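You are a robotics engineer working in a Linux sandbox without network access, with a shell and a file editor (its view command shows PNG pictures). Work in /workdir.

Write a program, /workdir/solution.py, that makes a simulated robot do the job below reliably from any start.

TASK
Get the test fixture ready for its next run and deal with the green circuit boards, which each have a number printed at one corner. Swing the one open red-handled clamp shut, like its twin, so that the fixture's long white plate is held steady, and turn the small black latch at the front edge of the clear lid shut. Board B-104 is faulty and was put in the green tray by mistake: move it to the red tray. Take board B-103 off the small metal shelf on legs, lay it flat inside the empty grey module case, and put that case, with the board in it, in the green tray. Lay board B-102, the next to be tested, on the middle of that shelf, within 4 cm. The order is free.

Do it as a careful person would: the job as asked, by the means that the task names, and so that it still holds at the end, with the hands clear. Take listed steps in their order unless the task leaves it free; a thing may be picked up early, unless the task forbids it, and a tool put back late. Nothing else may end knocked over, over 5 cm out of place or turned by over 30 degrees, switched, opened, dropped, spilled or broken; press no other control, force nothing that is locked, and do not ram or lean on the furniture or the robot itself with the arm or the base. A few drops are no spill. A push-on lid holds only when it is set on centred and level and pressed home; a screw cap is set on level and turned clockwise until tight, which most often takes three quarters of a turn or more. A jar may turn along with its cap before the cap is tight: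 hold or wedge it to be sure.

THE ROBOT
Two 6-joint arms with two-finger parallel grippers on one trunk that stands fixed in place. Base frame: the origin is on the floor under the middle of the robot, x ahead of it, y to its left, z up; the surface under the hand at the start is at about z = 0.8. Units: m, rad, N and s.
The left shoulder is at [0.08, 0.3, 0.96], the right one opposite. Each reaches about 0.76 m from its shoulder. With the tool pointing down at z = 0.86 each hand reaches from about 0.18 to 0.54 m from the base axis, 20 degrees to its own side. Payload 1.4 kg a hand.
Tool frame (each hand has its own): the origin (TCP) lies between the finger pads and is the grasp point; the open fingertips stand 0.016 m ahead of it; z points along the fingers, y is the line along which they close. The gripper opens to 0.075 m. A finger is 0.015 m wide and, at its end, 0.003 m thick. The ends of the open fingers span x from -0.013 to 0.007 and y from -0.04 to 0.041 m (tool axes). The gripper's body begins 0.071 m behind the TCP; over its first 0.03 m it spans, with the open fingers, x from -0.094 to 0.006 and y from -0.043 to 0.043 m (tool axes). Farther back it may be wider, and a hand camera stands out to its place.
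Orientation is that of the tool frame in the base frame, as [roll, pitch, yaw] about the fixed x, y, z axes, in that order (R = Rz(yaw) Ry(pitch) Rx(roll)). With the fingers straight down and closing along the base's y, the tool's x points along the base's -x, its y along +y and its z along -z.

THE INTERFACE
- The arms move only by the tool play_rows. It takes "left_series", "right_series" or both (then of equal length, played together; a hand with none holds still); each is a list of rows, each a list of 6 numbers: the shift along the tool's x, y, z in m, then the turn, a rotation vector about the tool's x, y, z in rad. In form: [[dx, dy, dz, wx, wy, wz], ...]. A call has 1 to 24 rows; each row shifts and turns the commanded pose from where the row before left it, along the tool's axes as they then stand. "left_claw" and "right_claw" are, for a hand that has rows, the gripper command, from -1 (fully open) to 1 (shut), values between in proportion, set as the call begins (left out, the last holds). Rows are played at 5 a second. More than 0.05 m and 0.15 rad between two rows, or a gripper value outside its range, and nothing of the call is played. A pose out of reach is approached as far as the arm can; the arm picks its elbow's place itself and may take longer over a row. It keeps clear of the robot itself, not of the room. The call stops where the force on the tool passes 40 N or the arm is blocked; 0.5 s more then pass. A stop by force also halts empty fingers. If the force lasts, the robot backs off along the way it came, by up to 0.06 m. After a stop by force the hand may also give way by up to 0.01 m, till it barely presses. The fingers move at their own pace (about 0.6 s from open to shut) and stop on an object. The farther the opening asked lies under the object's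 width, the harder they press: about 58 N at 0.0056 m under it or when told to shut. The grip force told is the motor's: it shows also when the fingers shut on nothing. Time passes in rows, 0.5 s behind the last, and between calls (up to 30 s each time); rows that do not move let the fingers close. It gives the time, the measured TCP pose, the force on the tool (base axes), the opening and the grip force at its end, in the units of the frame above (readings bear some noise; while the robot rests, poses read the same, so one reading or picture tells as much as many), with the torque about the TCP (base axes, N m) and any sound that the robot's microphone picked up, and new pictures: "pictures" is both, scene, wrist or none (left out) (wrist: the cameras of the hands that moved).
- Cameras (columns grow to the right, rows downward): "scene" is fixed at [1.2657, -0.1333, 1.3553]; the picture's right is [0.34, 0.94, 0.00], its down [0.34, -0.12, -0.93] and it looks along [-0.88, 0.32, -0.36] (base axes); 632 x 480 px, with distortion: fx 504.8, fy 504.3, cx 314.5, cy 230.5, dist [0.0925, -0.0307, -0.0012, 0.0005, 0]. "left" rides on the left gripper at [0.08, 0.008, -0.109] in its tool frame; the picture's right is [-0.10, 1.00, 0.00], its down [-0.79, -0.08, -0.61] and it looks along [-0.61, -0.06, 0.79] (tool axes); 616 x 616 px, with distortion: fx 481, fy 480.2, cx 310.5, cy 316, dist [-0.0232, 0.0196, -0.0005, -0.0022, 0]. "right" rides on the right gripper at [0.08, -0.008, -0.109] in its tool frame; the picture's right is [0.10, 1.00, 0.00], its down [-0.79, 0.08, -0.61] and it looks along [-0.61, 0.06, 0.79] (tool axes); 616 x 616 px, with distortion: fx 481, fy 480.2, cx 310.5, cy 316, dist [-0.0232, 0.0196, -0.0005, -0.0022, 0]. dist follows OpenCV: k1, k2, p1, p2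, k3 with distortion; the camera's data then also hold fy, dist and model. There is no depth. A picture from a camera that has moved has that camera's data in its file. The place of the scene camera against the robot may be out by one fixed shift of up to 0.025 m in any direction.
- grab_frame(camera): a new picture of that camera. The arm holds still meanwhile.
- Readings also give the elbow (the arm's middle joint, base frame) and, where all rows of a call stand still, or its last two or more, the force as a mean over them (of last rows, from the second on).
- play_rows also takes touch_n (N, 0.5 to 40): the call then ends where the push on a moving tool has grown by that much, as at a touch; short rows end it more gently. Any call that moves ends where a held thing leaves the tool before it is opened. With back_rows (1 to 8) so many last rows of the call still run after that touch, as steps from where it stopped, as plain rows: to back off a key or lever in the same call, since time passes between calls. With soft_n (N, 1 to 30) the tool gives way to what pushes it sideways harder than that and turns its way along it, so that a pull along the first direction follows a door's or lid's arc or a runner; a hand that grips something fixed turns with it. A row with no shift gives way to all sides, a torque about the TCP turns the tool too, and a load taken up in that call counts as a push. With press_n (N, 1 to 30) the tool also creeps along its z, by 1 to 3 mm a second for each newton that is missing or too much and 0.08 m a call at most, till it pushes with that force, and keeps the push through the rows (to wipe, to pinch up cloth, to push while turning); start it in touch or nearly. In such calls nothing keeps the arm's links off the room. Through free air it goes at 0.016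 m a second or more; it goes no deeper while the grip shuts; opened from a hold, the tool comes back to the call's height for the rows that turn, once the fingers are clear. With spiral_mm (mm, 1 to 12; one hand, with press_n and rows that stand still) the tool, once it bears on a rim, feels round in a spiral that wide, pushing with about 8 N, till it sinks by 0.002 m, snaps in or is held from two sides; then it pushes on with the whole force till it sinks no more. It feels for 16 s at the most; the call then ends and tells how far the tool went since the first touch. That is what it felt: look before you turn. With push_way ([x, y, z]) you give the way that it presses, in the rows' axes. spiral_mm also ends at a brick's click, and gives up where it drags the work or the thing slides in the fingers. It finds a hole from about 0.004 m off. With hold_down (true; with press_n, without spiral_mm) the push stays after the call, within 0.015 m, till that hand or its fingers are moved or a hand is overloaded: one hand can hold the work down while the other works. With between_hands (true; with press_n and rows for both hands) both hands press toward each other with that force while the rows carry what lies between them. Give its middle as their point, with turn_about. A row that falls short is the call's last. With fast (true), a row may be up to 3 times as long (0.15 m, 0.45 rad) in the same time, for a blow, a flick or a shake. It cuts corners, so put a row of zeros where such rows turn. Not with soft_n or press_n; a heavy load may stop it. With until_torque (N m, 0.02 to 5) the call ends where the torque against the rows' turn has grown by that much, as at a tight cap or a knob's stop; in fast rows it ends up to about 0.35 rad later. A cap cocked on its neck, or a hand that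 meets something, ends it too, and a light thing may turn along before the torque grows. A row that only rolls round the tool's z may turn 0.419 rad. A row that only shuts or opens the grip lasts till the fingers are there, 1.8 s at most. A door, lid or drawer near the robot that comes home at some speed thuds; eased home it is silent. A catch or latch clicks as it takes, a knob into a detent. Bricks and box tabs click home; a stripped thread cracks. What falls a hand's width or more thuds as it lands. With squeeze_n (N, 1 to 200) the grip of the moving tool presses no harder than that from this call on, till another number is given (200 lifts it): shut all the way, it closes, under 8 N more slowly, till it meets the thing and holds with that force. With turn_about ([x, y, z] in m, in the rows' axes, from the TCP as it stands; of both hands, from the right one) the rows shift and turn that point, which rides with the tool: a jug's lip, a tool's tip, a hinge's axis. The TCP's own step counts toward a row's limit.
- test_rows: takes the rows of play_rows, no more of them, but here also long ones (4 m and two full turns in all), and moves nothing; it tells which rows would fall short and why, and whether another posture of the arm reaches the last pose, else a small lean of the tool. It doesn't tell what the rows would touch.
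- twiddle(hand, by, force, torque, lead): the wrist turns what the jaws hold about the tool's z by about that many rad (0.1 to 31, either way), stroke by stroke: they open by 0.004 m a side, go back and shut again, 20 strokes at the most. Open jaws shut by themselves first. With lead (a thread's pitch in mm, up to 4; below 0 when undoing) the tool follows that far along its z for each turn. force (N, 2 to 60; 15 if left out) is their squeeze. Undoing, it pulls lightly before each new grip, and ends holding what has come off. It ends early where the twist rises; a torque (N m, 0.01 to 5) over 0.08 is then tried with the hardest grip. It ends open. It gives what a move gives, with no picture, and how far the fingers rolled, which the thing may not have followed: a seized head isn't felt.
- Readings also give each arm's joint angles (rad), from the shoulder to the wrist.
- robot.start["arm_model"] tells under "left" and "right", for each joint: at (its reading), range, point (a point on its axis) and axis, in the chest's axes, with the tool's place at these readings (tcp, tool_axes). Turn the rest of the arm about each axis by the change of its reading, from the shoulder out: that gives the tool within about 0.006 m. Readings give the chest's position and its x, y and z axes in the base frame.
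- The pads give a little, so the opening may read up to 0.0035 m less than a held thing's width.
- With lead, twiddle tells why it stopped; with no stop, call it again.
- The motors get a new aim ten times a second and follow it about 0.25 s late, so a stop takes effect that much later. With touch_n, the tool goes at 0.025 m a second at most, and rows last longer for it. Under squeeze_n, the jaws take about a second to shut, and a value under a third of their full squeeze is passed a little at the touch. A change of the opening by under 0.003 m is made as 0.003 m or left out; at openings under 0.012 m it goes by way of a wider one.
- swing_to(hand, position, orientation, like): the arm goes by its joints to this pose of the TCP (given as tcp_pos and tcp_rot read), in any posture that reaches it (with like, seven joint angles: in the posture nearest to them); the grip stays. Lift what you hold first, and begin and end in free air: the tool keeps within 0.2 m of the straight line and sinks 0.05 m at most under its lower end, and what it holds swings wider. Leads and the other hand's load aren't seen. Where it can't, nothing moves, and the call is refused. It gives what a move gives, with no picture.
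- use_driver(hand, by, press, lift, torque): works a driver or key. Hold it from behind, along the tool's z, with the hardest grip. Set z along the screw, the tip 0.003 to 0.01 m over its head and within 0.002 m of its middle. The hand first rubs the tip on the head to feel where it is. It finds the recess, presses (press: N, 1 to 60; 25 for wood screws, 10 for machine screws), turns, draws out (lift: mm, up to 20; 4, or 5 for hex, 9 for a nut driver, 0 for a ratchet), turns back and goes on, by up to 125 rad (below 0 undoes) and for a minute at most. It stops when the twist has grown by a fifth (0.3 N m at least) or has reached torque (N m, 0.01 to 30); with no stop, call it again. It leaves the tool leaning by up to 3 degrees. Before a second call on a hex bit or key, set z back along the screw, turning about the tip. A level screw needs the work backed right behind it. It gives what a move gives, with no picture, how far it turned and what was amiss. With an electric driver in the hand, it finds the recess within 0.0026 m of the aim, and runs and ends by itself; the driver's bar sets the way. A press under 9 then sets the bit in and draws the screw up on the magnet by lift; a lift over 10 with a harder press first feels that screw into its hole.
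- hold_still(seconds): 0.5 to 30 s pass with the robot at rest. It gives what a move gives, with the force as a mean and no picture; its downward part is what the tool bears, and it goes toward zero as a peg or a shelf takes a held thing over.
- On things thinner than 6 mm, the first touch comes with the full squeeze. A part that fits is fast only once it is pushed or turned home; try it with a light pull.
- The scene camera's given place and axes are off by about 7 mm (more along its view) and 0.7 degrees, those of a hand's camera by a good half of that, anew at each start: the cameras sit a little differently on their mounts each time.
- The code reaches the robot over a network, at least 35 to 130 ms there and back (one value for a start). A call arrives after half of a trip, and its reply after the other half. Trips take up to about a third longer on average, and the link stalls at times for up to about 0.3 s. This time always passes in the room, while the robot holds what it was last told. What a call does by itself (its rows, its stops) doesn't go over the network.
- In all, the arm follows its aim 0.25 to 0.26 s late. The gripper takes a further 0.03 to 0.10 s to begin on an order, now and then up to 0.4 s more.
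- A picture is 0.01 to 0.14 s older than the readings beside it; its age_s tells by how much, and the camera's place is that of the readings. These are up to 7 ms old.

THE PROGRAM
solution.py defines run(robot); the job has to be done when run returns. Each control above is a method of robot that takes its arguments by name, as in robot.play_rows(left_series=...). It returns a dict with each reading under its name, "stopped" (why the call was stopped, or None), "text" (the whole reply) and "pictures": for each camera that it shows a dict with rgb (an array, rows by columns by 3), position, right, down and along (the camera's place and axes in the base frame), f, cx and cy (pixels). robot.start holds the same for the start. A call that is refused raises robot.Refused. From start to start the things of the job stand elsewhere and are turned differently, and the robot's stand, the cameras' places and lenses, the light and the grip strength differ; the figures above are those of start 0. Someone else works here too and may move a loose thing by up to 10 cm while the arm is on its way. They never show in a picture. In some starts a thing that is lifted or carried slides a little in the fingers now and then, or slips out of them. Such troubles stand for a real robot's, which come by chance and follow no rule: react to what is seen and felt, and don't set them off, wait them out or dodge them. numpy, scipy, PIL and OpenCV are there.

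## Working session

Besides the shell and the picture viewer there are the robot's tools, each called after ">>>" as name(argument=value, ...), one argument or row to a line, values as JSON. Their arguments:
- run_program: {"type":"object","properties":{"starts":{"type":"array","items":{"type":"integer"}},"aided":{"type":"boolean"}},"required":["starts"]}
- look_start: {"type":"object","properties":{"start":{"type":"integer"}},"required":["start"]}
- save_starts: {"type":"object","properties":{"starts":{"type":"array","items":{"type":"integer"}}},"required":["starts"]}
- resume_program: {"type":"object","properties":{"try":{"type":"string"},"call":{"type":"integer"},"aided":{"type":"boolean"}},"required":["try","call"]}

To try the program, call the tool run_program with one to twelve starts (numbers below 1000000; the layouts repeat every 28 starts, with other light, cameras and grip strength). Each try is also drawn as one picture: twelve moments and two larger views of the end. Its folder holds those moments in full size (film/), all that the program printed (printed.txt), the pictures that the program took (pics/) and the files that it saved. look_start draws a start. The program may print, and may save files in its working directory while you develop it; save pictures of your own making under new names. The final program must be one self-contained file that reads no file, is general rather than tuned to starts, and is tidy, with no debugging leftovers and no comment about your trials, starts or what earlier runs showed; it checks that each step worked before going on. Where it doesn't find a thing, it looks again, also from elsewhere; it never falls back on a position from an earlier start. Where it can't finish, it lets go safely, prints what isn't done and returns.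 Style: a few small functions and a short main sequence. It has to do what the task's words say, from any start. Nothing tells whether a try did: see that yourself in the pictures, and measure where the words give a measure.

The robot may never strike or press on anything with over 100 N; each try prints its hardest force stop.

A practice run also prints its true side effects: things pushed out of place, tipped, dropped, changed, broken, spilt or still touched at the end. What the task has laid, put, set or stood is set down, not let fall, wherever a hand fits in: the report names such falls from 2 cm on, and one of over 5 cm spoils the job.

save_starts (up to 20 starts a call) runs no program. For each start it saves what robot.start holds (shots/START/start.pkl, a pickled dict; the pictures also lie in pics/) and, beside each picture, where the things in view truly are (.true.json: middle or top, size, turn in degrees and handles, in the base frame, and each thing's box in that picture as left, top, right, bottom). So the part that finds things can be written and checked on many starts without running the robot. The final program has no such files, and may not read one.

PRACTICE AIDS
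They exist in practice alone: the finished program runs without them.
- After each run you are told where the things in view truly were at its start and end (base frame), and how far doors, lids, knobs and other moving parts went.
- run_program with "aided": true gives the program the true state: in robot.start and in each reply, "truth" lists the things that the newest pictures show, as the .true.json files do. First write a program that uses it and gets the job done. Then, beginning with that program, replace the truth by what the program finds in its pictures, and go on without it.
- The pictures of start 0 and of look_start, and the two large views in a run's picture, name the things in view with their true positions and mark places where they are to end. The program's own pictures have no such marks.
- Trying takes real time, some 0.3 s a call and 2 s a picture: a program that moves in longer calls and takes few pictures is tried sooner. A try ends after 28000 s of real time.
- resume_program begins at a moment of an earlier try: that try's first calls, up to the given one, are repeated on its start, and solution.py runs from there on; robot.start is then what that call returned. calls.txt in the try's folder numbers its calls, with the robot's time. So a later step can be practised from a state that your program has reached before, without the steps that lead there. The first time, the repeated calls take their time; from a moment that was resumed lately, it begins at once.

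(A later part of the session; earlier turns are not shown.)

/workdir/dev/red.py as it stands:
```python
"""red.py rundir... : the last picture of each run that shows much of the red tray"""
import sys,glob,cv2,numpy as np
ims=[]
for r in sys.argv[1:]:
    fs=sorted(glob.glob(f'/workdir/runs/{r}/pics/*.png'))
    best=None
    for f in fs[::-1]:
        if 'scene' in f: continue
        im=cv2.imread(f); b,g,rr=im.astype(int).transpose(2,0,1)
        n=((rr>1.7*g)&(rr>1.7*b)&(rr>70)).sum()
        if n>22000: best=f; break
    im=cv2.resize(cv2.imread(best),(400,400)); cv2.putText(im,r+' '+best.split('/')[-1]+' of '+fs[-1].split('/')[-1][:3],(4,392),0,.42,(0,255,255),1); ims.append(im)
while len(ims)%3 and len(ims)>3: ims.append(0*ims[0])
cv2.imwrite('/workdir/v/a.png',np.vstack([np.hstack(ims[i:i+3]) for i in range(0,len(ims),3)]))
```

>>> run_program(
  starts=[387,392,393,394,396,397],
)

```text
start 387: the program ran to its end; ended at 480 s after 269 calls; force stops 0; side effects: none; picture: runs/078_start387/film.png
truly, at the start (base frame, m): console-side clamp lever middle [0.78, 0.091, 0.932], turned to 58.0 degrees (shut 0.0, open 58.0); lid latch middle [0.677, -0.366, 0.936], turned to 90.0 degrees (shut 0.0, open 90.0); circuit board middle [0.4, -0.33, 0.813], turned 90.0 degrees; circuit board middle [0.584, -0.092, 0.97], turned 38.0 degrees; grey module case middle [0.408, -0.144, 0.807], turned -98.0 degrees; green tray top [0.4, -0.33, 0.803], turned 90.0 degrees; circuit board middle [0.267, -0.164, 0.809], turned -72.0 degrees; pick-off shelf top [0.59, -0.074, 0.961], turned 90.0 degrees; pass tray middle [0.4, -0.33, 0.811], turned 90.0 degrees; emergency stop button middle [0.51, 0.335, 0.886], slid to 0.0 (shut 0.0, open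 0.008); flash button middle [0.502, 0.248, 0.835], slid to -0.0 (shut 0.0, open 0.004); programming plug middle [0.5, 0.195, 0.847], turned 90.0 degrees; reset button middle [0.505, 0.425, 0.867], slid to -0.0 (shut 0.0, open 0.004); start button middle [0.505, 0.465, 0.867], slid to -0.0 (shut 0.0, open 0.004); module cover middle [0.32, 0.5, 0.818], turned 90.0 degrees; electronics module middle [0.312, 0.5, 0.81], turned 90.0 degrees
truly, at the end (base frame, m): console-side clamp lever middle [0.78, 0.043, 0.955], turned to -0.0 degrees (shut 0.0, open 58.0); lid latch middle [0.677, -0.365, 0.936], turned to 0.0 degrees (shut 0.0, open 90.0); circuit board middle [0.4, -0.332, 0.815], turned 150.0 degrees; grey module case middle [0.406, -0.335, 0.811], turned -120.0 degrees; green tray top [0.4, -0.33, 0.803], turned 90.0 degrees; circuit board middle [0.588, -0.087, 0.97], turned -150.0 degrees; pick-off shelf top [0.59, -0.074, 0.961], turned 90.0 degrees; module cover middle [0.32, 0.5, 0.818], turned 90.0 degrees; electronics module middle [0.312, 0.5, 0.81], turned 90.0 degrees; pass tray middle [0.4, -0.33, 0.811], turned 90.0 degrees; reset button middle [0.505, 0.425, 0.867], slid to -0.0 (shut 0.0, open 0.004); emergency stop button middle [0.51, 0.335, 0.886], slid to 0.0 (shut 0.0, open 0.008); start button middle [0.505, 0.465, 0.867], slid to -0.0 (shut 0.0, open 0.004); module cover middle [0.32, 0.65, 0.818], turned 90.0 degrees; electronics module middle [0.312, 0.65, 0.81], turned 90.0 degrees; flash button middle [0.502, 0.248, 0.835], slid to -0.0 (shut 0.0, open 0.004)
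truly, parts that move: console-side clamp lever turns from 0 (shut) to 58 (open) degrees: 58 at the start, -0 to 58 on the way, -0 at the end; lid latch turns from 0 (shut) to 90 (open) degrees: 90 at the start, -0 to 90 on the way, 0 at the end; emergency stop button slides from 0 (shut) to 8 (open) mm: 0 at the start, 0 to 0 on the way, 0 at the end; flash button slides from 0 (shut) to 4 (open) mm: -0 at the start, -0 to -0 on the way, -0 at the end; reset button slides from 0 (shut) to 4 (open) mm: -0 at the start, -0 to -0 on the way, -0 at the end; start button slides from 0 (shut) to 4 (open) mm: -0 at the start, -0 to -0 on the way, -0 at the end; console-side clamp arm turns from 0 (shut) to 90 (open) degrees: 88 at the start, 0 to 88 on the way, 0 at the end; sprung pressure fingers slides from 0 (shut) to 3 (open) mm: 1.4 at the start, 1.4 to 1.4 on the way, 1.4 at the end
All done.

start 392: the program ran to its end; ended at 542 s after 289 calls; force stops 0; side effects: none; picture: runs/078_start392/film.png
truly, at the start (base frame, m): console-side clamp lever middle [0.78, 0.391, 0.932], turned to 58.0 degrees (shut 0.0, open 58.0); lid latch middle [0.677, -0.066, 0.936], turned to 90.0 degrees (shut 0.0, open 90.0); circuit board middle [0.4, -0.03, 0.813], turned 90.0 degrees; red tray top [0.321, 0.405, 0.803], turned 18.0 degrees; circuit board middle [0.605, 0.225, 0.97], turned -19.0 degrees; grey module case middle [0.417, 0.193, 0.807], turned -50.0 degrees; green tray top [0.4, -0.03, 0.803], turned 90.0 degrees; circuit board middle [0.279, 0.175, 0.809], turned 115.0 degrees; pick-off shelf top [0.59, 0.226, 0.961], turned 90.0 degrees; reject tray middle [0.321, 0.405, 0.811], turned 18.0 degrees; grey case cover middle [0.55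, -0.285, 0.806], turned 94.0 degrees; electronics module middle [0.562, 0.385, 0.81], turned 93.0 degrees; module cover middle [0.57, 0.385, 0.818], turned 93.0 degrees; programming plug middle [0.5, 0.495, 0.847], turned 90.0 degrees; programming lead middle [0.622, 0.423, 0.813]; flash button middle [0.502, 0.548, 0.835], slid to -0.0 (shut 0.0, open 0.004)
truly, at the end (base frame, m): console-side clamp lever middle [0.78, 0.343, 0.955], turned to -0.0 degrees (shut 0.0, open 58.0); lid latch middle [0.677, -0.065, 0.936], turned to -0.0 degrees (shut 0.0, open 90.0); circuit board middle [0.317, 0.407, 0.813], turned 168.0 degrees; red tray top [0.321, 0.405, 0.803], turned 18.0 degrees; circuit board middle [0.402, -0.03, 0.815], turned 180.0 degrees; grey module case middle [0.408, -0.03, 0.811], turned -91.0 degrees; green tray top [0.4, -0.03, 0.803], turned 90.0 degrees; circuit board middle [0.589, 0.214, 0.97], turned 165.0 degrees; pick-off shelf top [0.59, 0.226, 0.961], turned 90.0 degrees; reject tray middle [0.321, 0.405, 0.811], turned 18.0 degrees; programming plug middle [0.5, 0.495, 0.847], turned 90.0 degrees; flash button middle [0.502, 0.548, 0.835], slid to -0.0 (shut 0.0, open 0.004); emergency stop button middle [0.51, 0.635, 0.886], slid to 0.0 (shut 0.0, open 0.008); module cover middle [0.57, 0.385, 0.818], turned 93.0 degrees; electronics module middle [0.562, 0.385, 0.81], turned 93.0 degrees; grey case cover middle [0.55, -0.285, 0.806], turned 94.0 degrees
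truly, parts that move: console-side clamp lever turns from 0 (shut) to 58 (open) degrees: 58 at the start, -0 to 58 on the way, -0 at the end; lid latch turns from 0 (shut) to 90 (open) degrees: 90 at the start, -0 to 90 on the way, -0 at the end; flash button slides from 0 (shut) to 4 (open) mm: -0 at the start, -0 to -0 on the way, -0 at the end; emergency stop button slides from 0 (shut) to 8 (open) mm: 0 at the start, 0 to 0 on the way, 0 at the end; sprung pressure fingers slides from 0 (shut) to 3 (open) mm: 1.4 at the start, 1.4 to 1.4 on the way, 1.4 at the end; acrylic fixture lid turns from 0 (shut) to 72 (open) degrees: -0 at the start, -0 to -0 on the way, -0 at the end; console-side clamp arm turns from 0 (shut) to 90 (open) degrees: 88 at the start, 0 to 88 on the way, 0 at the end; air regulator knob turns from 0 (shut) to 270 (open) degrees: 225 at the start, 225 to 225 on the way, 225 at the end
B-103: it is no longer where it was
All done.

start 393: the program ran to its end; ended at 551 s after 280 calls; force stops 0; side effects: none; picture: runs/078_start393/film.png
truly, at the start (base frame, m): console-side clamp lever middle [0.83, 0.241, 0.932], turned to 58.0 degrees (shut 0.0, open 58.0); lid latch middle [0.727, -0.216, 0.936], turned to 90.0 degrees (shut 0.0, open 90.0); circuit board middle [0.45, -0.18, 0.813], turned 90.0 degrees; red tray top [0.381, 0.285, 0.803], turned -116.0 degrees; circuit board middle [0.627, 0.056, 0.97], turned 5.0 degrees; grey module case middle [0.457, 0.021, 0.807], turned 99.0 degrees; green tray top [0.45, -0.18, 0.803], turned 90.0 degrees; circuit board middle [0.318, 0.0, 0.809], turned 12.0 degrees; pick-off shelf top [0.64, 0.076, 0.961], turned 90.0 degrees; reject tray middle [0.381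, 0.285, 0.811], turned -116.0 degrees; pass tray middle [0.45, -0.18, 0.811], turned 90.0 degrees; programming plug middle [0.55, 0.345, 0.847], turned 90.0 degrees; flash button middle [0.552, 0.398, 0.835], slid to -0.0 (shut 0.0, open 0.004); electronics module middle [0.612, 0.235, 0.81], turned 93.0 degrees; module cover middle [0.62, 0.235, 0.818], turned 93.0 degrees; emergency stop button middle [0.56, 0.485, 0.886], slid to 0.0 (shut 0.0, open 0.008)
truly, at the end (base frame, m): console-side clamp lever middle [0.83, 0.193, 0.955], turned to -0.0 degrees (shut 0.0, open 58.0); lid latch middle [0.727, -0.215, 0.936], turned to -0.0 degrees (shut 0.0, open 90.0); circuit board middle [0.384, 0.274, 0.813], turned 124.0 degrees; circuit board middle [0.46, -0.183, 0.815], turned -15.0 degrees; grey module case middle [0.452, -0.179, 0.811], turned 75.0 degrees; green tray top [0.45, -0.18, 0.803], turned 90.0 degrees; circuit board middle [0.639, 0.063, 0.97], turned 75.0 degrees; pick-off shelf top [0.64, 0.076, 0.961], turned 90.0 degrees; reject tray middle [0.381, 0.285, 0.811], turned -116.0 degrees; module cover middle [0.37, 0.65, 0.818], turned 90.0 degrees; electronics module middle [0.362, 0.65, 0.81], turned 90.0 degrees; emergency stop button middle [0.56, 0.485, 0.886], slid to 0.0 (shut 0.0, open 0.008); programming plug middle [0.55, 0.345, 0.847], turned 90.0 degrees; flash button middle [0.552, 0.398, 0.835], slid to -0.0 (shut 0.0, open 0.004); pass tray middle [0.45, -0.18, 0.811], turned 90.0 degrees; reset button middle [0.555, 0.575, 0.867], slid to -0.0 (shut 0.0, open 0.004)
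truly, parts that move: console-side clamp lever turns from 0 (shut) to 58 (open) degrees: 58 at the start, -0 to 58 on the way, -0 at the end; lid latch turns from 0 (shut) to 90 (open) degrees: 90 at the start, -0 to 90 on the way, -0 at the end; flash button slides from 0 (shut) to 4 (open) mm: -0 at the start, -0 to -0 on the way, -0 at the end; emergency stop button slides from 0 (shut) to 8 (open) mm: 0 at the start, 0 to 0 on the way, 0 at the end; reset button slides from 0 (shut) to 4 (open) mm: -0 at the start, -0 to -0 on the way, -0 at the end; console-side clamp arm turns from 0 (shut) to 90 (open) degrees: 88 at the start, 0 to 88 on the way, 0 at the end; sprung pressure fingers slides from 0 (shut) to 3 (open) mm: 1.4 at the start, 1.4 to 1.4 on the way, 1.4 at the end; acrylic fixture lid turns from 0 (shut) to 72 (open) degrees: -0 at the start, -0 to -0 on the way, -0 at the end
All done.

start 394: the program ran to its end; ended at 482 s after 273 calls; force stops 0; side effects: none; picture: runs/078_start394/film.png
truly, at the start (base frame, m): console-side clamp lever middle [0.78, 0.091, 0.932], turned to 58.0 degrees (shut 0.0, open 58.0); lid latch middle [0.677, -0.366, 0.936], turned to 90.0 degrees (shut 0.0, open 90.0); circuit board middle [0.4, -0.33, 0.813], turned 90.0 degrees; circuit board middle [0.615, -0.077, 0.97], turned 2.0 degrees; grey module case middle [0.42, -0.121, 0.807], turned 158.0 degrees; green tray top [0.4, -0.33, 0.803], turned 90.0 degrees; circuit board middle [0.268, -0.143, 0.809], turned -166.0 degrees; pick-off shelf top [0.59, -0.074, 0.961], turned 90.0 degrees; pass tray middle [0.4, -0.33, 0.811], turned 90.0 degrees; emergency stop button middle [0.51, 0.335, 0.886], slid to 0.0 (shut 0.0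, open 0.008); flash button middle [0.502, 0.248, 0.835], slid to -0.0 (shut 0.0, open 0.004); programming plug middle [0.5, 0.195, 0.847], turned 90.0 degrees; reset button middle [0.505, 0.425, 0.867], slid to -0.0 (shut 0.0, open 0.004); start button middle [0.505, 0.465, 0.867], slid to -0.0 (shut 0.0, open 0.004); module cover middle [0.32, 0.5, 0.818], turned 90.0 degrees; electronics module middle [0.312, 0.5, 0.81], turned 90.0 degrees
truly, at the end (base frame, m): console-side clamp lever middle [0.78, 0.043, 0.955], turned to -0.0 degrees (shut 0.0, open 58.0); lid latch middle [0.677, -0.365, 0.936], turned to -0.0 degrees (shut 0.0, open 90.0); circuit board middle [0.407, -0.327, 0.815], turned -149.0 degrees; grey module case middle [0.399, -0.331, 0.811], turned 120.0 degrees; green tray top [0.4, -0.33, 0.803], turned 90.0 degrees; circuit board middle [0.588, -0.085, 0.97], turned 120.0 degrees; pick-off shelf top [0.59, -0.074, 0.961], turned 90.0 degrees; module cover middle [0.32, 0.5, 0.818], turned 90.0 degrees; electronics module middle [0.312, 0.5, 0.81], turned 90.0 degrees; pass tray middle [0.4, -0.33, 0.811], turned 90.0 degrees; reset button middle [0.505, 0.425, 0.867], slid to -0.0 (shut 0.0, open 0.004); start button middle [0.505, 0.465, 0.867], slid to -0.0 (shut 0.0, open 0.004); emergency stop button middle [0.51, 0.335, 0.886], slid to 0.0 (shut 0.0, open 0.008); module cover middle [0.32, 0.65, 0.818], turned 90.0 degrees; electronics module middle [0.312, 0.65, 0.81], turned 90.0 degrees; flash button middle [0.502, 0.248, 0.835], slid to -0.0 (shut 0.0, open 0.004)
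truly, parts that move: console-side clamp lever turns from 0 (shut) to 58 (open) degrees: 58 at the start, -0 to 58 on the way, -0 at the end; lid latch turns from 0 (shut) to 90 (open) degrees: 90 at the start, -0 to 90 on the way, -0 at the end; emergency stop button slides from 0 (shut) to 8 (open) mm: 0 at the start, 0 to 0 on the way, 0 at the end; flash button slides from 0 (shut) to 4 (open) mm: -0 at the start, -0 to -0 on the way, -0 at the end; reset button slides from 0 (shut) to 4 (open) mm: -0 at the start, -0 to -0 on the way, -0 at the end; start button slides from 0 (shut) to 4 (open) mm: -0 at the start, -0 to -0 on the way, -0 at the end; press ram slides from 0 (shut) to 60 (open) mm: -0 at the start, -0 to -0 on the way, -0 at the end; tester mode dial turns from 0 (shut) to 60 (open) degrees: 0 at the start, 0 to 0 on the way, 0 at the end
All done.

start 396: the program ran to its end; ended at 520 s after 276 calls; force stops 0; side effects: none; picture: runs/078_start396/film.png
truly, at the start (base frame, m): console-side clamp lever middle [0.78, 0.391, 0.932], turned to 58.0 degrees (shut 0.0, open 58.0); lid latch middle [0.677, -0.066, 0.936], turned to 90.0 degrees (shut 0.0, open 90.0); circuit board middle [0.4, -0.03, 0.813], turned 90.0 degrees; red tray top [0.339, 0.386, 0.803], turned -81.0 degrees; circuit board middle [0.619, 0.189, 0.97], turned -99.0 degrees; grey module case middle [0.404, 0.174, 0.807], turned -89.0 degrees; green tray top [0.4, -0.03, 0.803], turned 90.0 degrees; circuit board middle [0.242, 0.151, 0.809], turned 51.0 degrees; pick-off shelf top [0.59, 0.226, 0.961], turned 90.0 degrees; reject tray middle [0.339, 0.386, 0.811], turned -81.0 degrees; grey case cover middle [0.55, -0.285, 0.806], turned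 94.0 degrees; electronics module middle [0.562, 0.385, 0.81], turned 93.0 degrees; module cover middle [0.57, 0.385, 0.818], turned 93.0 degrees; programming plug middle [0.5, 0.495, 0.847], turned 90.0 degrees; programming lead middle [0.622, 0.423, 0.813]; flash button middle [0.502, 0.548, 0.835], slid to -0.0 (shut 0.0, open 0.004)
truly, at the end (base frame, m): console-side clamp lever middle [0.78, 0.343, 0.955], turned to -0.0 degrees (shut 0.0, open 58.0); lid latch middle [0.677, -0.065, 0.936], turned to -0.0 degrees (shut 0.0, open 90.0); circuit board middle [0.336, 0.392, 0.813], turned 129.0 degrees; red tray top [0.339, 0.386, 0.803], turned -81.0 degrees; circuit board middle [0.402, -0.03, 0.815], turned 165.0 degrees; grey module case middle [0.408, -0.033, 0.811], turned -105.0 degrees; green tray top [0.4, -0.03, 0.803], turned 90.0 degrees; circuit board middle [0.588, 0.213, 0.97], turned 165.0 degrees; pick-off shelf top [0.59, 0.226, 0.961], turned 90.0 degrees; reject tray middle [0.339, 0.386, 0.811], turned -81.0 degrees; programming plug middle [0.5, 0.495, 0.847], turned 90.0 degrees; flash button middle [0.502, 0.548, 0.835], slid to -0.0 (shut 0.0, open 0.004); emergency stop button middle [0.51, 0.635, 0.886], slid to 0.0 (shut 0.0, open 0.008); grey case cover middle [0.55, -0.285, 0.806], turned 94.0 degrees; module cover middle [0.57, 0.385, 0.818], turned 93.0 degrees; electronics module middle [0.562, 0.385, 0.81], turned 93.0 degrees
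truly, parts that move: console-side clamp lever turns from 0 (shut) to 58 (open) degrees: 58 at the start, -0 to 58 on the way, -0 at the end; lid latch turns from 0 (shut) to 90 (open) degrees: 90 at the start, -0 to 90 on the way, -0 at the end; flash button slides from 0 (shut) to 4 (open) mm: -0 at the start, -0 to -0 on the way, -0 at the end; emergency stop button slides from 0 (shut) to 8 (open) mm: 0 at the start, 0 to 0 on the way, 0 at the end; sprung pressure fingers slides from 0 (shut) to 3 (open) mm: 1.4 at the start, 1.4 to 1.4 on the way, 1.4 at the end; acrylic fixture lid turns from 0 (shut) to 72 (open) degrees: -0 at the start, -0 to -0 on the way, -0 at the end; console-side clamp arm turns from 0 (shut) to 90 (open) degrees: 88 at the start, 0 to 88 on the way, 0 at the end; air regulator knob turns from 0 (shut) to 270 (open) degrees: 225 at the start, 225 to 225 on the way, 225 at the end
B-102: the grip missed
All done.

start 397: the program ran to its end; ended at 471 s after 254 calls; force stops 0; side effects: none; picture: runs/078_start397/film.png
truly, at the start (base frame, m): console-side clamp lever middle [0.78, 0.291, 0.932], turned to 58.0 degrees (shut 0.0, open 58.0); lid latch middle [0.677, -0.166, 0.936], turned to 90.0 degrees (shut 0.0, open 90.0); circuit board middle [0.4, -0.13, 0.813], turned 90.0 degrees; red tray top [0.341, 0.348, 0.803], turned 26.0 degrees; circuit board middle [0.602, 0.096, 0.97], turned 43.0 degrees; grey module case middle [0.417, 0.06, 0.807], turned -113.0 degrees; green tray top [0.4, -0.13, 0.803], turned 90.0 degrees; circuit board middle [0.253, 0.055, 0.809], turned 160.0 degrees; pick-off shelf top [0.59, 0.126, 0.961], turned 90.0 degrees; reject tray middle [0.341, 0.348, 0.811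], turned 26.0 degrees; programming plug middle [0.5, 0.395, 0.847], turned 90.0 degrees; electronics module middle [0.562, 0.285, 0.81], turned 93.0 degrees; module cover middle [0.57, 0.285, 0.818], turned 93.0 degrees; flash button middle [0.502, 0.448, 0.835], slid to -0.0 (shut 0.0, open 0.004); grey case cover middle [0.55, -0.385, 0.806], turned 94.0 degrees; pass tray middle [0.4, -0.13, 0.811], turned 90.0 degrees
truly, at the end (base frame, m): console-side clamp lever middle [0.78, 0.243, 0.955], turned to -0.0 degrees (shut 0.0, open 58.0); lid latch middle [0.677, -0.165, 0.936], turned to -0.0 degrees (shut 0.0, open 90.0); circuit board middle [0.394, -0.13, 0.815], turned -15.0 degrees; grey module case middle [0.403, -0.131, 0.811], turned -105.0 degrees; green tray top [0.4, -0.13, 0.803], turned 90.0 degrees; circuit board middle [0.588, 0.114, 0.97], turned -120.0 degrees; pick-off shelf top [0.59, 0.126, 0.961], turned 90.0 degrees; reject tray middle [0.341, 0.348, 0.811], turned 26.0 degrees; programming plug middle [0.5, 0.395, 0.847], turned 90.0 degrees; flash button middle [0.502, 0.448, 0.835], slid to -0.0 (shut 0.0, open 0.004); emergency stop button middle [0.51, 0.535, 0.886], slid to 0.0 (shut 0.0, open 0.008); module cover middle [0.32, 0.7, 0.818], turned 90.0 degrees; electronics module middle [0.312, 0.7, 0.81], turned 90.0 degrees; reset button middle [0.505, 0.625, 0.867], slid to -0.0 (shut 0.0, open 0.004); grey case cover middle [0.55, -0.385, 0.806], turned 94.0 degrees; pass tray middle [0.4, -0.13, 0.811], turned 90.0 degrees
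truly, parts that move: console-side clamp lever turns from 0 (shut) to 58 (open) degrees: 58 at the start, -0 to 58 on the way, -0 at the end; lid latch turns from 0 (shut) to 90 (open) degrees: 90 at the start, -0 to 90 on the way, -0 at the end; flash button slides from 0 (shut) to 4 (open) mm: -0 at the start, -0 to -0 on the way, -0 at the end; emergency stop button slides from 0 (shut) to 8 (open) mm: 0 at the start, 0 to 0 on the way, 0 at the end; reset button slides from 0 (shut) to 4 (open) mm: -0 at the start, -0 to -0 on the way, -0 at the end; sprung pressure fingers slides from 0 (shut) to 3 (open) mm: 1.4 at the start, 1.4 to 1.4 on the way, 1.4 at the end; acrylic fixture lid turns from 0 (shut) to 72 (open) degrees: -0 at the start, -0 to -0 on the way, -0 at the end; console-side clamp arm turns from 0 (shut) to 90 (open) degrees: 88 at the start, 0 to 88 on the way, 0 at the end
All done.
```

```bash
cd /workdir; python3 dev/red.py 078_start387 078_start394 078_start397
```

```text
(no output)
```

View /workdir/v/a.png

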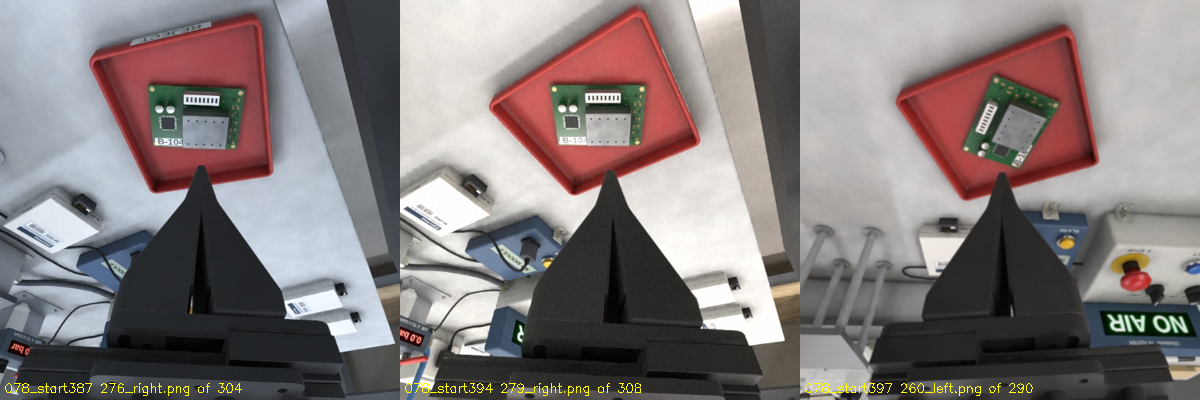

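>>> run_program(
  starts=[398,399,400,401,402,403],
)

```text
start 398: the program ran to its end; ended at 488 s after 269 calls; force stops 0; side effects: none; picture: runs/079_start398/film.png
truly, at the start (base frame, m): console-side clamp lever middle [0.78, 0.291, 0.932], turned to 58.0 degrees (shut 0.0, open 58.0); lid latch middle [0.677, -0.166, 0.936], turned to 90.0 degrees (shut 0.0, open 90.0); circuit board middle [0.4, -0.13, 0.813], turned 90.0 degrees; red tray top [0.347, 0.268, 0.803], turned -170.0 degrees; circuit board middle [0.605, 0.116, 0.97], turned 156.0 degrees; grey module case middle [0.439, 0.092, 0.807], turned -4.0 degrees; green tray top [0.4, -0.13, 0.803], turned 90.0 degrees; circuit board middle [0.31, 0.034, 0.809], turned 130.0 degrees; pick-off shelf top [0.59, 0.126, 0.961], turned 90.0 degrees; reject tray middle [0.347, 0.268, 0.811], turned -170.0 degrees; electronics module middle [0.562, 0.285, 0.81], turned 93.0 degrees; module cover middle [0.57, 0.285, 0.818], turned 93.0 degrees; flash button middle [0.502, 0.448, 0.835], slid to -0.0 (shut 0.0, open 0.004); pass tray middle [0.4, -0.13, 0.811], turned 90.0 degrees; grey case cover middle [0.55, -0.385, 0.806], turned 94.0 degrees; programming lead middle [0.622, 0.323, 0.813]
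truly, at the end (base frame, m): console-side clamp lever middle [0.78, 0.243, 0.955], turned to -0.0 degrees (shut 0.0, open 58.0); lid latch middle [0.677, -0.165, 0.936], turned to -0.0 degrees (shut 0.0, open 90.0); circuit board middle [0.353, 0.268, 0.813], turned 144.0 degrees; red tray top [0.347, 0.268, 0.803], turned -170.0 degrees; circuit board middle [0.406, -0.133, 0.815], turned -30.0 degrees; grey module case middle [0.399, -0.131, 0.811], turned 60.0 degrees; green tray top [0.4, -0.13, 0.803], turned 90.0 degrees; circuit board middle [0.59, 0.114, 0.97], turned 165.0 degrees; pick-off shelf top [0.59, 0.126, 0.961], turned 90.0 degrees; reject tray middle [0.347, 0.268, 0.811], turned -170.0 degrees; programming plug middle [0.5, 0.395, 0.847], turned 90.0 degrees; flash button middle [0.502, 0.448, 0.835], slid to -0.0 (shut 0.0, open 0.004); emergency stop button middle [0.51, 0.535, 0.886], slid to 0.0 (shut 0.0, open 0.008); module cover middle [0.32, 0.7, 0.818], turned 90.0 degrees; electronics module middle [0.312, 0.7, 0.81], turned 90.0 degrees; reset button middle [0.505, 0.625, 0.867], slid to -0.0 (shut 0.0, open 0.004)
truly, parts that move: console-side clamp lever turns from 0 (shut) to 58 (open) degrees: 58 at the start, -0 to 58 on the way, -0 at the end; lid latch turns from 0 (shut) to 90 (open) degrees: 90 at the start, -0 to 90 on the way, -0 at the end; flash button slides from 0 (shut) to 4 (open) mm: -0 at the start, -0 to -0 on the way, -0 at the end; emergency stop button slides from 0 (shut) to 8 (open) mm: 0 at the start, 0 to 0 on the way, 0 at the end; reset button slides from 0 (shut) to 4 (open) mm: -0 at the start, -0 to -0 on the way, -0 at the end; start button slides from 0 (shut) to 4 (open) mm: -0 at the start,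 -0 to -0 on the way, -0 at the end; console-side clamp arm turns from 0 (shut) to 90 (open) degrees: 88 at the start, 0 to 88 on the way, 0 at the end; sprung pressure fingers slides from 0 (shut) to 3 (open) mm: 1.4 at the start, 1.4 to 1.4 on the way, 1.4 at the end
All done.

start 399: the program ran to its end; ended at 599 s after 332 calls; force stops 0; side effects: none; picture: runs/079_start399/film.png
truly, at the start (base frame, m): console-side clamp lever middle [0.78, 0.191, 0.932], turned to 58.0 degrees (shut 0.0, open 58.0); lid latch middle [0.677, -0.266, 0.936], turned to 90.0 degrees (shut 0.0, open 90.0); circuit board middle [0.4, -0.23, 0.813], turned 90.0 degrees; circuit board middle [0.61, -0.002, 0.97], turned -17.0 degrees; grey module case middle [0.426, -0.023, 0.807], turned -32.0 degrees; green tray top [0.4, -0.23, 0.803], turned 90.0 degrees; circuit board middle [0.264, -0.046, 0.809], turned -78.0 degrees; pick-off shelf top [0.59, 0.026, 0.961], turned 90.0 degrees; pass tray middle [0.4, -0.23, 0.811], turned 90.0 degrees; programming plug middle [0.5, 0.295, 0.847], turned 90.0 degrees; flash button middle [0.502, 0.348, 0.835], slid to -0.0 (shut 0.0, open 0.004); reject tray middle [0.319, 0.207, 0.811], turned -173.0 degrees; emergency stop button middle [0.51, 0.435, 0.886], slid to 0.0 (shut 0.0, open 0.008); electronics module middle [0.562, 0.185, 0.81], turned 93.0 degrees; module cover middle [0.57, 0.185, 0.818], turned 93.0 degrees; reset button middle [0.505, 0.525, 0.867], slid to -0.0 (shut 0.0, open 0.004)
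truly, at the end (base frame, m): console-side clamp lever middle [0.78, 0.143, 0.955], turned to -0.0 degrees (shut 0.0, open 58.0); lid latch middle [0.677, -0.265, 0.936], turned to -0.0 degrees (shut 0.0, open 90.0); circuit board middle [0.314, 0.21, 0.813], turned 171.0 degrees; circuit board middle [0.401, -0.232, 0.815], turned -150.0 degrees; grey module case middle [0.406, -0.229, 0.811], turned -60.0 degrees; green tray top [0.4, -0.23, 0.803], turned 90.0 degrees; circuit board middle [0.589, 0.014, 0.97], turned 60.0 degrees; pick-off shelf top [0.59, 0.026, 0.961], turned 90.0 degrees; module cover middle [0.32, 0.6, 0.818], turned 90.0 degrees; electronics module middle [0.312, 0.6, 0.81], turned 90.0 degrees; emergency stop button middle [0.51, 0.435, 0.886], slid to 0.0 (shut 0.0, open 0.008); reject tray middle [0.319, 0.207, 0.811], turned -173.0 degrees; pass tray middle [0.4, -0.23, 0.811], turned 90.0 degrees; reset button middle [0.505, 0.525, 0.867], slid to -0.0 (shut 0.0, open 0.004); flash button middle [0.502, 0.348, 0.835], slid to -0.0 (shut 0.0, open 0.004); programming plug middle [0.5, 0.295, 0.847], turned 90.0 degrees
truly, parts that move: console-side clamp lever turns from 0 (shut) to 58 (open) degrees: 58 at the start, -0 to 58 on the way, -0 at the end; lid latch turns from 0 (shut) to 90 (open) degrees: 90 at the start, -0 to 90 on the way, -0 at the end; flash button slides from 0 (shut) to 4 (open) mm: -0 at the start, -0 to -0 on the way, -0 at the end; emergency stop button slides from 0 (shut) to 8 (open) mm: 0 at the start, 0 to 0 on the way, 0 at the end; reset button slides from 0 (shut) to 4 (open) mm: -0 at the start, -0 to -0 on the way, -0 at the end; start button slides from 0 (shut) to 4 (open) mm: -0 at the start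, -0 to -0 on the way, -0 at the end; console-side clamp arm turns from 0 (shut) to 90 (open) degrees: 88 at the start, 0 to 88 on the way, 0 at the end; sprung pressure fingers slides from 0 (shut) to 3 (open) mm: 1.4 at the start, 1.4 to 1.4 on the way, 1.4 at the end
All done.

start 400: the program ran to its end; ended at 534 s after 282 calls; force stops 0; side effects: none; picture: runs/079_start400/film.png
truly, at the start (base frame, m): console-side clamp lever middle [0.83, 0.241, 0.932], turned to 58.0 degrees (shut 0.0, open 58.0); lid latch middle [0.727, -0.216, 0.936], turned to 90.0 degrees (shut 0.0, open 90.0); circuit board middle [0.45, -0.18, 0.813], turned 90.0 degrees; red tray top [0.394, 0.271, 0.803], turned 50.0 degrees; circuit board middle [0.662, 0.076, 0.97], turned 108.0 degrees; grey module case middle [0.493, -0.007, 0.807], turned 125.0 degrees; green tray top [0.45, -0.18, 0.803], turned 90.0 degrees; circuit board middle [0.323, -0.003, 0.809], turned -44.0 degrees; pick-off shelf top [0.64, 0.076, 0.961], turned 90.0 degrees; reject tray middle [0.394, 0.271, 0.811], turned 50.0 degrees; pass tray middle [0.45, -0.18, 0.811], turned 90.0 degrees; programming plug middle [0.55, 0.345, 0.847], turned 90.0 degrees; flash button middle [0.552, 0.398, 0.835], slid to -0.0 (shut 0.0, open 0.004); electronics module middle [0.612, 0.235, 0.81], turned 93.0 degrees; module cover middle [0.62, 0.235, 0.818], turned 93.0 degrees; emergency stop button middle [0.56, 0.485, 0.886], slid to 0.0 (shut 0.0, open 0.008)
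truly, at the end (base frame, m): console-side clamp lever middle [0.83, 0.193, 0.955], turned to -0.0 degrees (shut 0.0, open 58.0); lid latch middle [0.727, -0.215, 0.936], turned to -0.0 degrees (shut 0.0, open 90.0); circuit board middle [0.456, -0.185, 0.815], turned -16.0 degrees; grey module case middle [0.45, -0.181, 0.811], turned 74.0 degrees; green tray top [0.45, -0.18, 0.803], turned 90.0 degrees; circuit board middle [0.639, 0.064, 0.97], turned 75.0 degrees; pick-off shelf top [0.64, 0.076, 0.961], turned 90.0 degrees; reject tray middle [0.394, 0.271, 0.811], turned 50.0 degrees; module cover middle [0.37, 0.65, 0.818], turned 90.0 degrees; electronics module middle [0.362, 0.65, 0.81], turned 90.0 degrees; emergency stop button middle [0.56, 0.485, 0.886], slid to 0.0 (shut 0.0, open 0.008); programming plug middle [0.55, 0.345, 0.847], turned 90.0 degrees; flash button middle [0.552, 0.398, 0.835], slid to -0.0 (shut 0.0, open 0.004); pass tray middle [0.45, -0.18, 0.811], turned 90.0 degrees; reset button middle [0.555, 0.575, 0.867], slid to -0.0 (shut 0.0, open 0.004); start button middle [0.555, 0.615, 0.867], slid to -0.0 (shut 0.0, open 0.004)
truly, parts that move: console-side clamp lever turns from 0 (shut) to 58 (open) degrees: 58 at the start, -0 to 58 on the way, -0 at the end; lid latch turns from 0 (shut) to 90 (open) degrees: 90 at the start, -0 to 90 on the way, -0 at the end; flash button slides from 0 (shut) to 4 (open) mm: -0 at the start, -0 to -0 on the way, -0 at the end; emergency stop button slides from 0 (shut) to 8 (open) mm: 0 at the start, 0 to 0 on the way, 0 at the end; reset button slides from 0 (shut) to 4 (open) mm: -0 at the start, -0 to -0 on the way, -0 at the end; sprung pressure fingers slides from 0 (shut) to 3 (open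) mm: 1.4 at the start, 1.4 to 1.4 on the way, 1.4 at the end; acrylic fixture lid turns from 0 (shut) to 72 (open) degrees: -0 at the start, -0 to -0 on the way, -0 at the end; console-side clamp arm turns from 0 (shut) to 90 (open) degrees: 88 at the start, 0 to 88 on the way, 0 at the end
B-104: it is no longer where it was
All done.

start 401: the program ran to its end; ended at 468 s after 262 calls; force stops 0; side effects: none; picture: runs/079_start401/film.png
truly, at the start (base frame, m): console-side clamp lever middle [0.78, 0.341, 0.932], turned to 58.0 degrees (shut 0.0, open 58.0); lid latch middle [0.677, -0.116, 0.936], turned to 90.0 degrees (shut 0.0, open 90.0); circuit board middle [0.4, -0.08, 0.813], turned 90.0 degrees; red tray top [0.323, 0.399, 0.803], turned 34.0 degrees; circuit board middle [0.583, 0.152, 0.97], turned -63.0 degrees; grey module case middle [0.437, 0.082, 0.807], turned -108.0 degrees; green tray top [0.4, -0.08, 0.803], turned 90.0 degrees; circuit board middle [0.251, 0.112, 0.809], turned -93.0 degrees; pick-off shelf top [0.59, 0.176, 0.961], turned 90.0 degrees; reject tray middle [0.323, 0.399, 0.811], turned 34.0 degrees; grey case cover middle [0.55, -0.335, 0.806], turned 94.0 degrees; programming plug middle [0.5, 0.445, 0.847], turned 90.0 degrees; electronics module middle [0.562, 0.335, 0.81], turned 93.0 degrees; module cover middle [0.57, 0.335, 0.818], turned 93.0 degrees; flash button middle [0.502, 0.498, 0.835], slid to -0.0 (shut 0.0, open 0.004); pass tray middle [0.4, -0.08, 0.811], turned 90.0 degrees
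truly, at the end (base frame, m): console-side clamp lever middle [0.78, 0.293, 0.955], turned to -0.0 degrees (shut 0.0, open 58.0); lid latch middle [0.677, -0.115, 0.936], turned to -0.0 degrees (shut 0.0, open 90.0); circuit board middle [0.323, 0.401, 0.813], turned 170.0 degrees; red tray top [0.323, 0.399, 0.803], turned 34.0 degrees; circuit board middle [0.398, -0.081, 0.815], turned 165.0 degrees; grey module case middle [0.405, -0.083, 0.811], turned -105.0 degrees; green tray top [0.4, -0.08, 0.803], turned 90.0 degrees; circuit board middle [0.588, 0.163, 0.97], turned -15.0 degrees; pick-off shelf top [0.59, 0.176, 0.961], turned 90.0 degrees; reject tray middle [0.323, 0.399, 0.811], turned 34.0 degrees; programming plug middle [0.5, 0.445, 0.847], turned 90.0 degrees; flash button middle [0.502, 0.498, 0.835], slid to -0.0 (shut 0.0, open 0.004); emergency stop button middle [0.51, 0.585, 0.886], slid to 0.0 (shut 0.0, open 0.008); grey case cover middle [0.55, -0.335, 0.806], turned 94.0 degrees; module cover middle [0.32, 0.75, 0.818], turned 90.0 degrees; electronics module middle [0.312, 0.75, 0.81], turned 90.0 degrees
truly, parts that move: console-side clamp lever turns from 0 (shut) to 58 (open) degrees: 58 at the start, -0 to 58 on the way, -0 at the end; lid latch turns from 0 (shut) to 90 (open) degrees: 90 at the start, -0 to 90 on the way, -0 at the end; flash button slides from 0 (shut) to 4 (open) mm: -0 at the start, -0 to -0 on the way, -0 at the end; emergency stop button slides from 0 (shut) to 8 (open) mm: 0 at the start, 0 to 0 on the way, 0 at the end; reset button slides from 0 (shut) to 4 (open) mm: -0 at the start, -0 to -0 on the way, -0 at the end; sprung pressure fingers slides from 0 (shut) to 3 (open) mm: 1.4 at the start,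 1.4 to 1.4 on the way, 1.4 at the end; acrylic fixture lid turns from 0 (shut) to 72 (open) degrees: -0 at the start, -0 to -0 on the way, -0 at the end; console-side clamp arm turns from 0 (shut) to 90 (open) degrees: 88 at the start, 0 to 88 on the way, 0 at the end
All done.

start 402: the program ran to its end; ended at 558 s after 304 calls; force stops 0; side effects: none; picture: runs/079_start402/film.png
truly, at the start (base frame, m): console-side clamp lever middle [0.83, 0.241, 0.932], turned to 58.0 degrees (shut 0.0, open 58.0); lid latch middle [0.727, -0.216, 0.936], turned to 90.0 degrees (shut 0.0, open 90.0); circuit board middle [0.45, -0.18, 0.813], turned 90.0 degrees; red tray top [0.418, 0.276, 0.803], turned -4.0 degrees; circuit board middle [0.663, 0.049, 0.97], turned 69.0 degrees; grey module case middle [0.481, 0.046, 0.807], turned 163.0 degrees; green tray top [0.45, -0.18, 0.803], turned 90.0 degrees; circuit board middle [0.295, 0.032, 0.809], turned 26.0 degrees; pick-off shelf top [0.64, 0.076, 0.961], turned 90.0 degrees; reject tray middle [0.418, 0.276, 0.811], turned -4.0 degrees; pass tray middle [0.45, -0.18, 0.811], turned 90.0 degrees; programming plug middle [0.55, 0.345, 0.847], turned 90.0 degrees; flash button middle [0.552, 0.398, 0.835], slid to -0.0 (shut 0.0, open 0.004); electronics module middle [0.612, 0.235, 0.81], turned 93.0 degrees; module cover middle [0.62, 0.235, 0.818], turned 93.0 degrees; emergency stop button middle [0.56, 0.485, 0.886], slid to 0.0 (shut 0.0, open 0.008)
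truly, at the end (base frame, m): console-side clamp lever middle [0.83, 0.193, 0.955], turned to -0.0 degrees (shut 0.0, open 58.0); lid latch middle [0.727, -0.215, 0.936], turned to -0.0 degrees (shut 0.0, open 90.0); circuit board middle [0.455, -0.18, 0.815], turned 30.0 degrees; grey module case middle [0.448, -0.182, 0.811], turned 120.0 degrees; green tray top [0.45, -0.179, 0.803], turned 90.0 degrees; circuit board middle [0.64, 0.065, 0.97], turned 75.0 degrees; pick-off shelf top [0.64, 0.076, 0.961], turned 90.0 degrees; reject tray middle [0.418, 0.276, 0.811], turned -5.0 degrees; module cover middle [0.37, 0.65, 0.818], turned 90.0 degrees; electronics module middle [0.362, 0.65, 0.81], turned 90.0 degrees; emergency stop button middle [0.56, 0.485, 0.886], slid to 0.0 (shut 0.0, open 0.008); programming plug middle [0.55, 0.345, 0.847], turned 90.0 degrees; flash button middle [0.552, 0.398, 0.835], slid to -0.0 (shut 0.0, open 0.004); pass tray middle [0.45, -0.179, 0.811], turned 90.0 degrees; reset button middle [0.555, 0.575, 0.867], slid to -0.0 (shut 0.0, open 0.004); start button middle [0.555, 0.615, 0.867], slid to -0.0 (shut 0.0, open 0.004)
truly, parts that move: console-side clamp lever turns from 0 (shut) to 58 (open) degrees: 58 at the start, -0 to 58 on the way, -0 at the end; lid latch turns from 0 (shut) to 90 (open) degrees: 90 at the start, -0 to 90 on the way, -0 at the end; flash button slides from 0 (shut) to 4 (open) mm: -0 at the start, -0 to -0 on the way, -0 at the end; emergency stop button slides from 0 (shut) to 8 (open) mm: 0 at the start, 0 to 0 on the way, 0 at the end; reset button slides from 0 (shut) to 4 (open) mm: -0 at the start, -0 to -0 on the way, -0 at the end; sprung pressure fingers slides from 0 (shut) to 3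 (open) mm: 1.4 at the start, 1.4 to 1.4 on the way, 1.4 at the end; acrylic fixture lid turns from 0 (shut) to 72 (open) degrees: -0 at the start, -0 to -0 on the way, -0 at the end; console-side clamp arm turns from 0 (shut) to 90 (open) degrees: 88 at the start, 0 to 88 on the way, 0 at the end
B-103: it is no longer where it was
All done.

start 403: the program ran to its end; ended at 535 s after 294 calls; force stops 0; side effects: none; picture: runs/079_start403/film.png
truly, at the start (base frame, m): console-side clamp lever middle [0.78, 0.191, 0.932], turned to 58.0 degrees (shut 0.0, open 58.0); lid latch middle [0.677, -0.266, 0.936], turned to 90.0 degrees (shut 0.0, open 90.0); circuit board middle [0.4, -0.23, 0.813], turned 90.0 degrees; circuit board middle [0.612, 0.02, 0.97], turned -132.0 degrees; grey module case middle [0.403, -0.064, 0.807], turned -66.0 degrees; green tray top [0.4, -0.23, 0.803], turned 90.0 degrees; circuit board middle [0.241, -0.05, 0.809], turned 130.0 degrees; pick-off shelf top [0.59, 0.026, 0.961], turned 90.0 degrees; pass tray middle [0.4, -0.23, 0.811], turned 90.0 degrees; programming plug middle [0.5, 0.295, 0.847], turned 90.0 degrees; flash button middle [0.502, 0.348, 0.835], slid to -0.0 (shut 0.0, open 0.004); emergency stop button middle [0.51, 0.435, 0.886], slid to 0.0 (shut 0.0, open 0.008); electronics module middle [0.562, 0.185, 0.81], turned 93.0 degrees; module cover middle [0.57, 0.185, 0.818], turned 93.0 degrees; reject tray middle [0.273, 0.122, 0.811], turned 100.0 degrees; reset button middle [0.505, 0.525, 0.867], slid to -0.0 (shut 0.0, open 0.004)
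truly, at the end (base frame, m): console-side clamp lever middle [0.78, 0.143, 0.955], turned to -0.0 degrees (shut 0.0, open 58.0); lid latch middle [0.677, -0.265, 0.936], turned to -0.0 degrees (shut 0.0, open 90.0); circuit board middle [0.276, 0.123, 0.813], turned -155.0 degrees; circuit board middle [0.397, -0.229, 0.815], turned -165.0 degrees; grey module case middle [0.403, -0.229, 0.811], turned -75.0 degrees; green tray top [0.4, -0.23, 0.803], turned 90.0 degrees; circuit board middle [0.588, 0.016, 0.97], turned -120.0 degrees; pick-off shelf top [0.59, 0.026, 0.961], turned 90.0 degrees; module cover middle [0.32, 0.6, 0.818], turned 90.0 degrees; electronics module middle [0.312, 0.6, 0.81], turned 90.0 degrees; emergency stop button middle [0.51, 0.435, 0.886], slid to 0.0 (shut 0.0, open 0.008); pass tray middle [0.4, -0.23, 0.811], turned 90.0 degrees; reset button middle [0.505, 0.525, 0.867], slid to -0.0 (shut 0.0, open 0.004); flash button middle [0.502, 0.348, 0.835], slid to -0.0 (shut 0.0, open 0.004); programming plug middle [0.5, 0.295, 0.847], turned 90.0 degrees; start button middle [0.505, 0.565, 0.867], slid to -0.0 (shut 0.0, open 0.004)
truly, parts that move: console-side clamp lever turns from 0 (shut) to 58 (open) degrees: 58 at the start, -0 to 58 on the way, -0 at the end; lid latch turns from 0 (shut) to 90 (open) degrees: 90 at the start, -0 to 90 on the way, -0 at the end; flash button slides from 0 (shut) to 4 (open) mm: -0 at the start, -0 to -0 on the way, -0 at the end; emergency stop button slides from 0 (shut) to 8 (open) mm: 0 at the start, 0 to 0 on the way, 0 at the end; reset button slides from 0 (shut) to 4 (open) mm: -0 at the start, -0 to -0 on the way, -0 at the end; start button slides from 0 (shut) to 4 (open) mm: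 -0 at the start, -0 to -0 on the way, -0 at the end; sprung pressure fingers slides from 0 (shut) to 3 (open) mm: 1.4 at the start, 1.4 to 1.4 on the way, 1.4 at the end; console-side clamp arm turns from 0 (shut) to 90 (open) degrees: 88 at the start, 0 to 88 on the way, 0 at the end
B-104: it is no longer where it was
All done.
```

```bash
cd /workdir; python3 dev/red.py 079_start400 079_start402; cmp solution.py solution_v12.py.bak && echo same
```

```text
same
```

View /workdir/v/a.png

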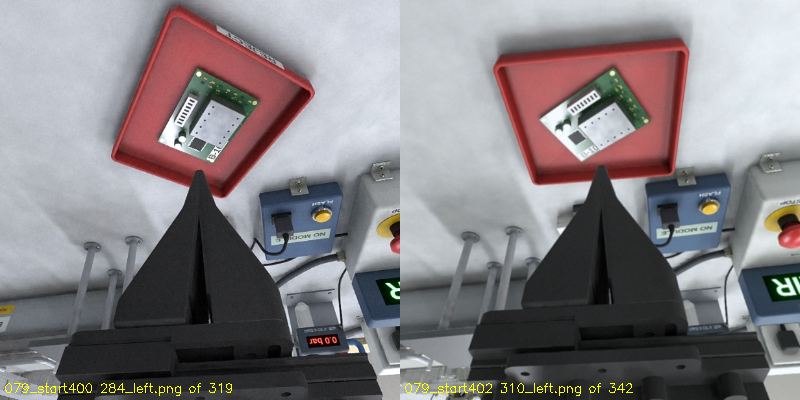

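View /workdir/runs/078_start396/film.png

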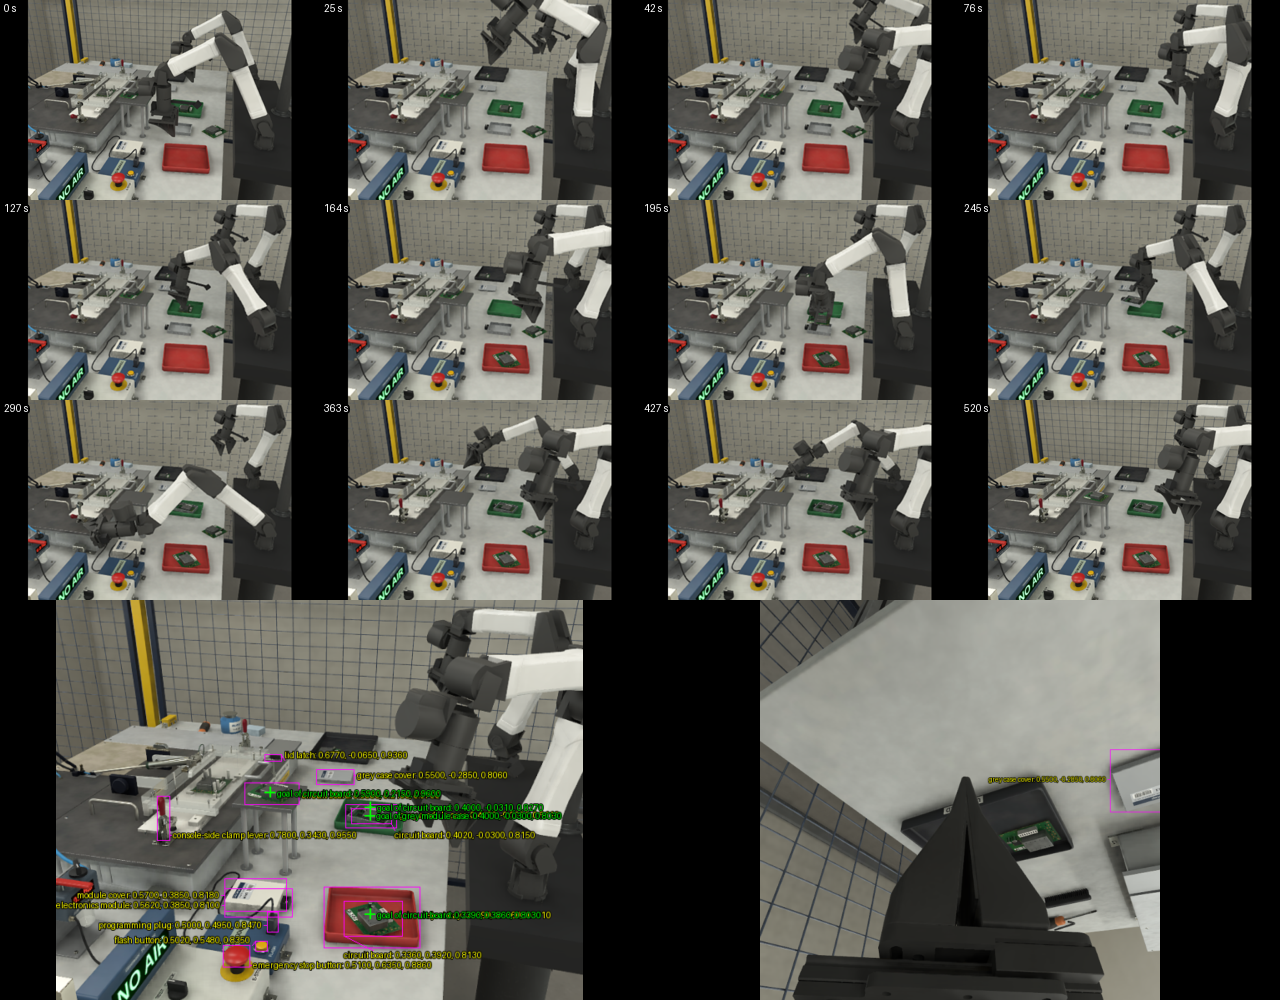

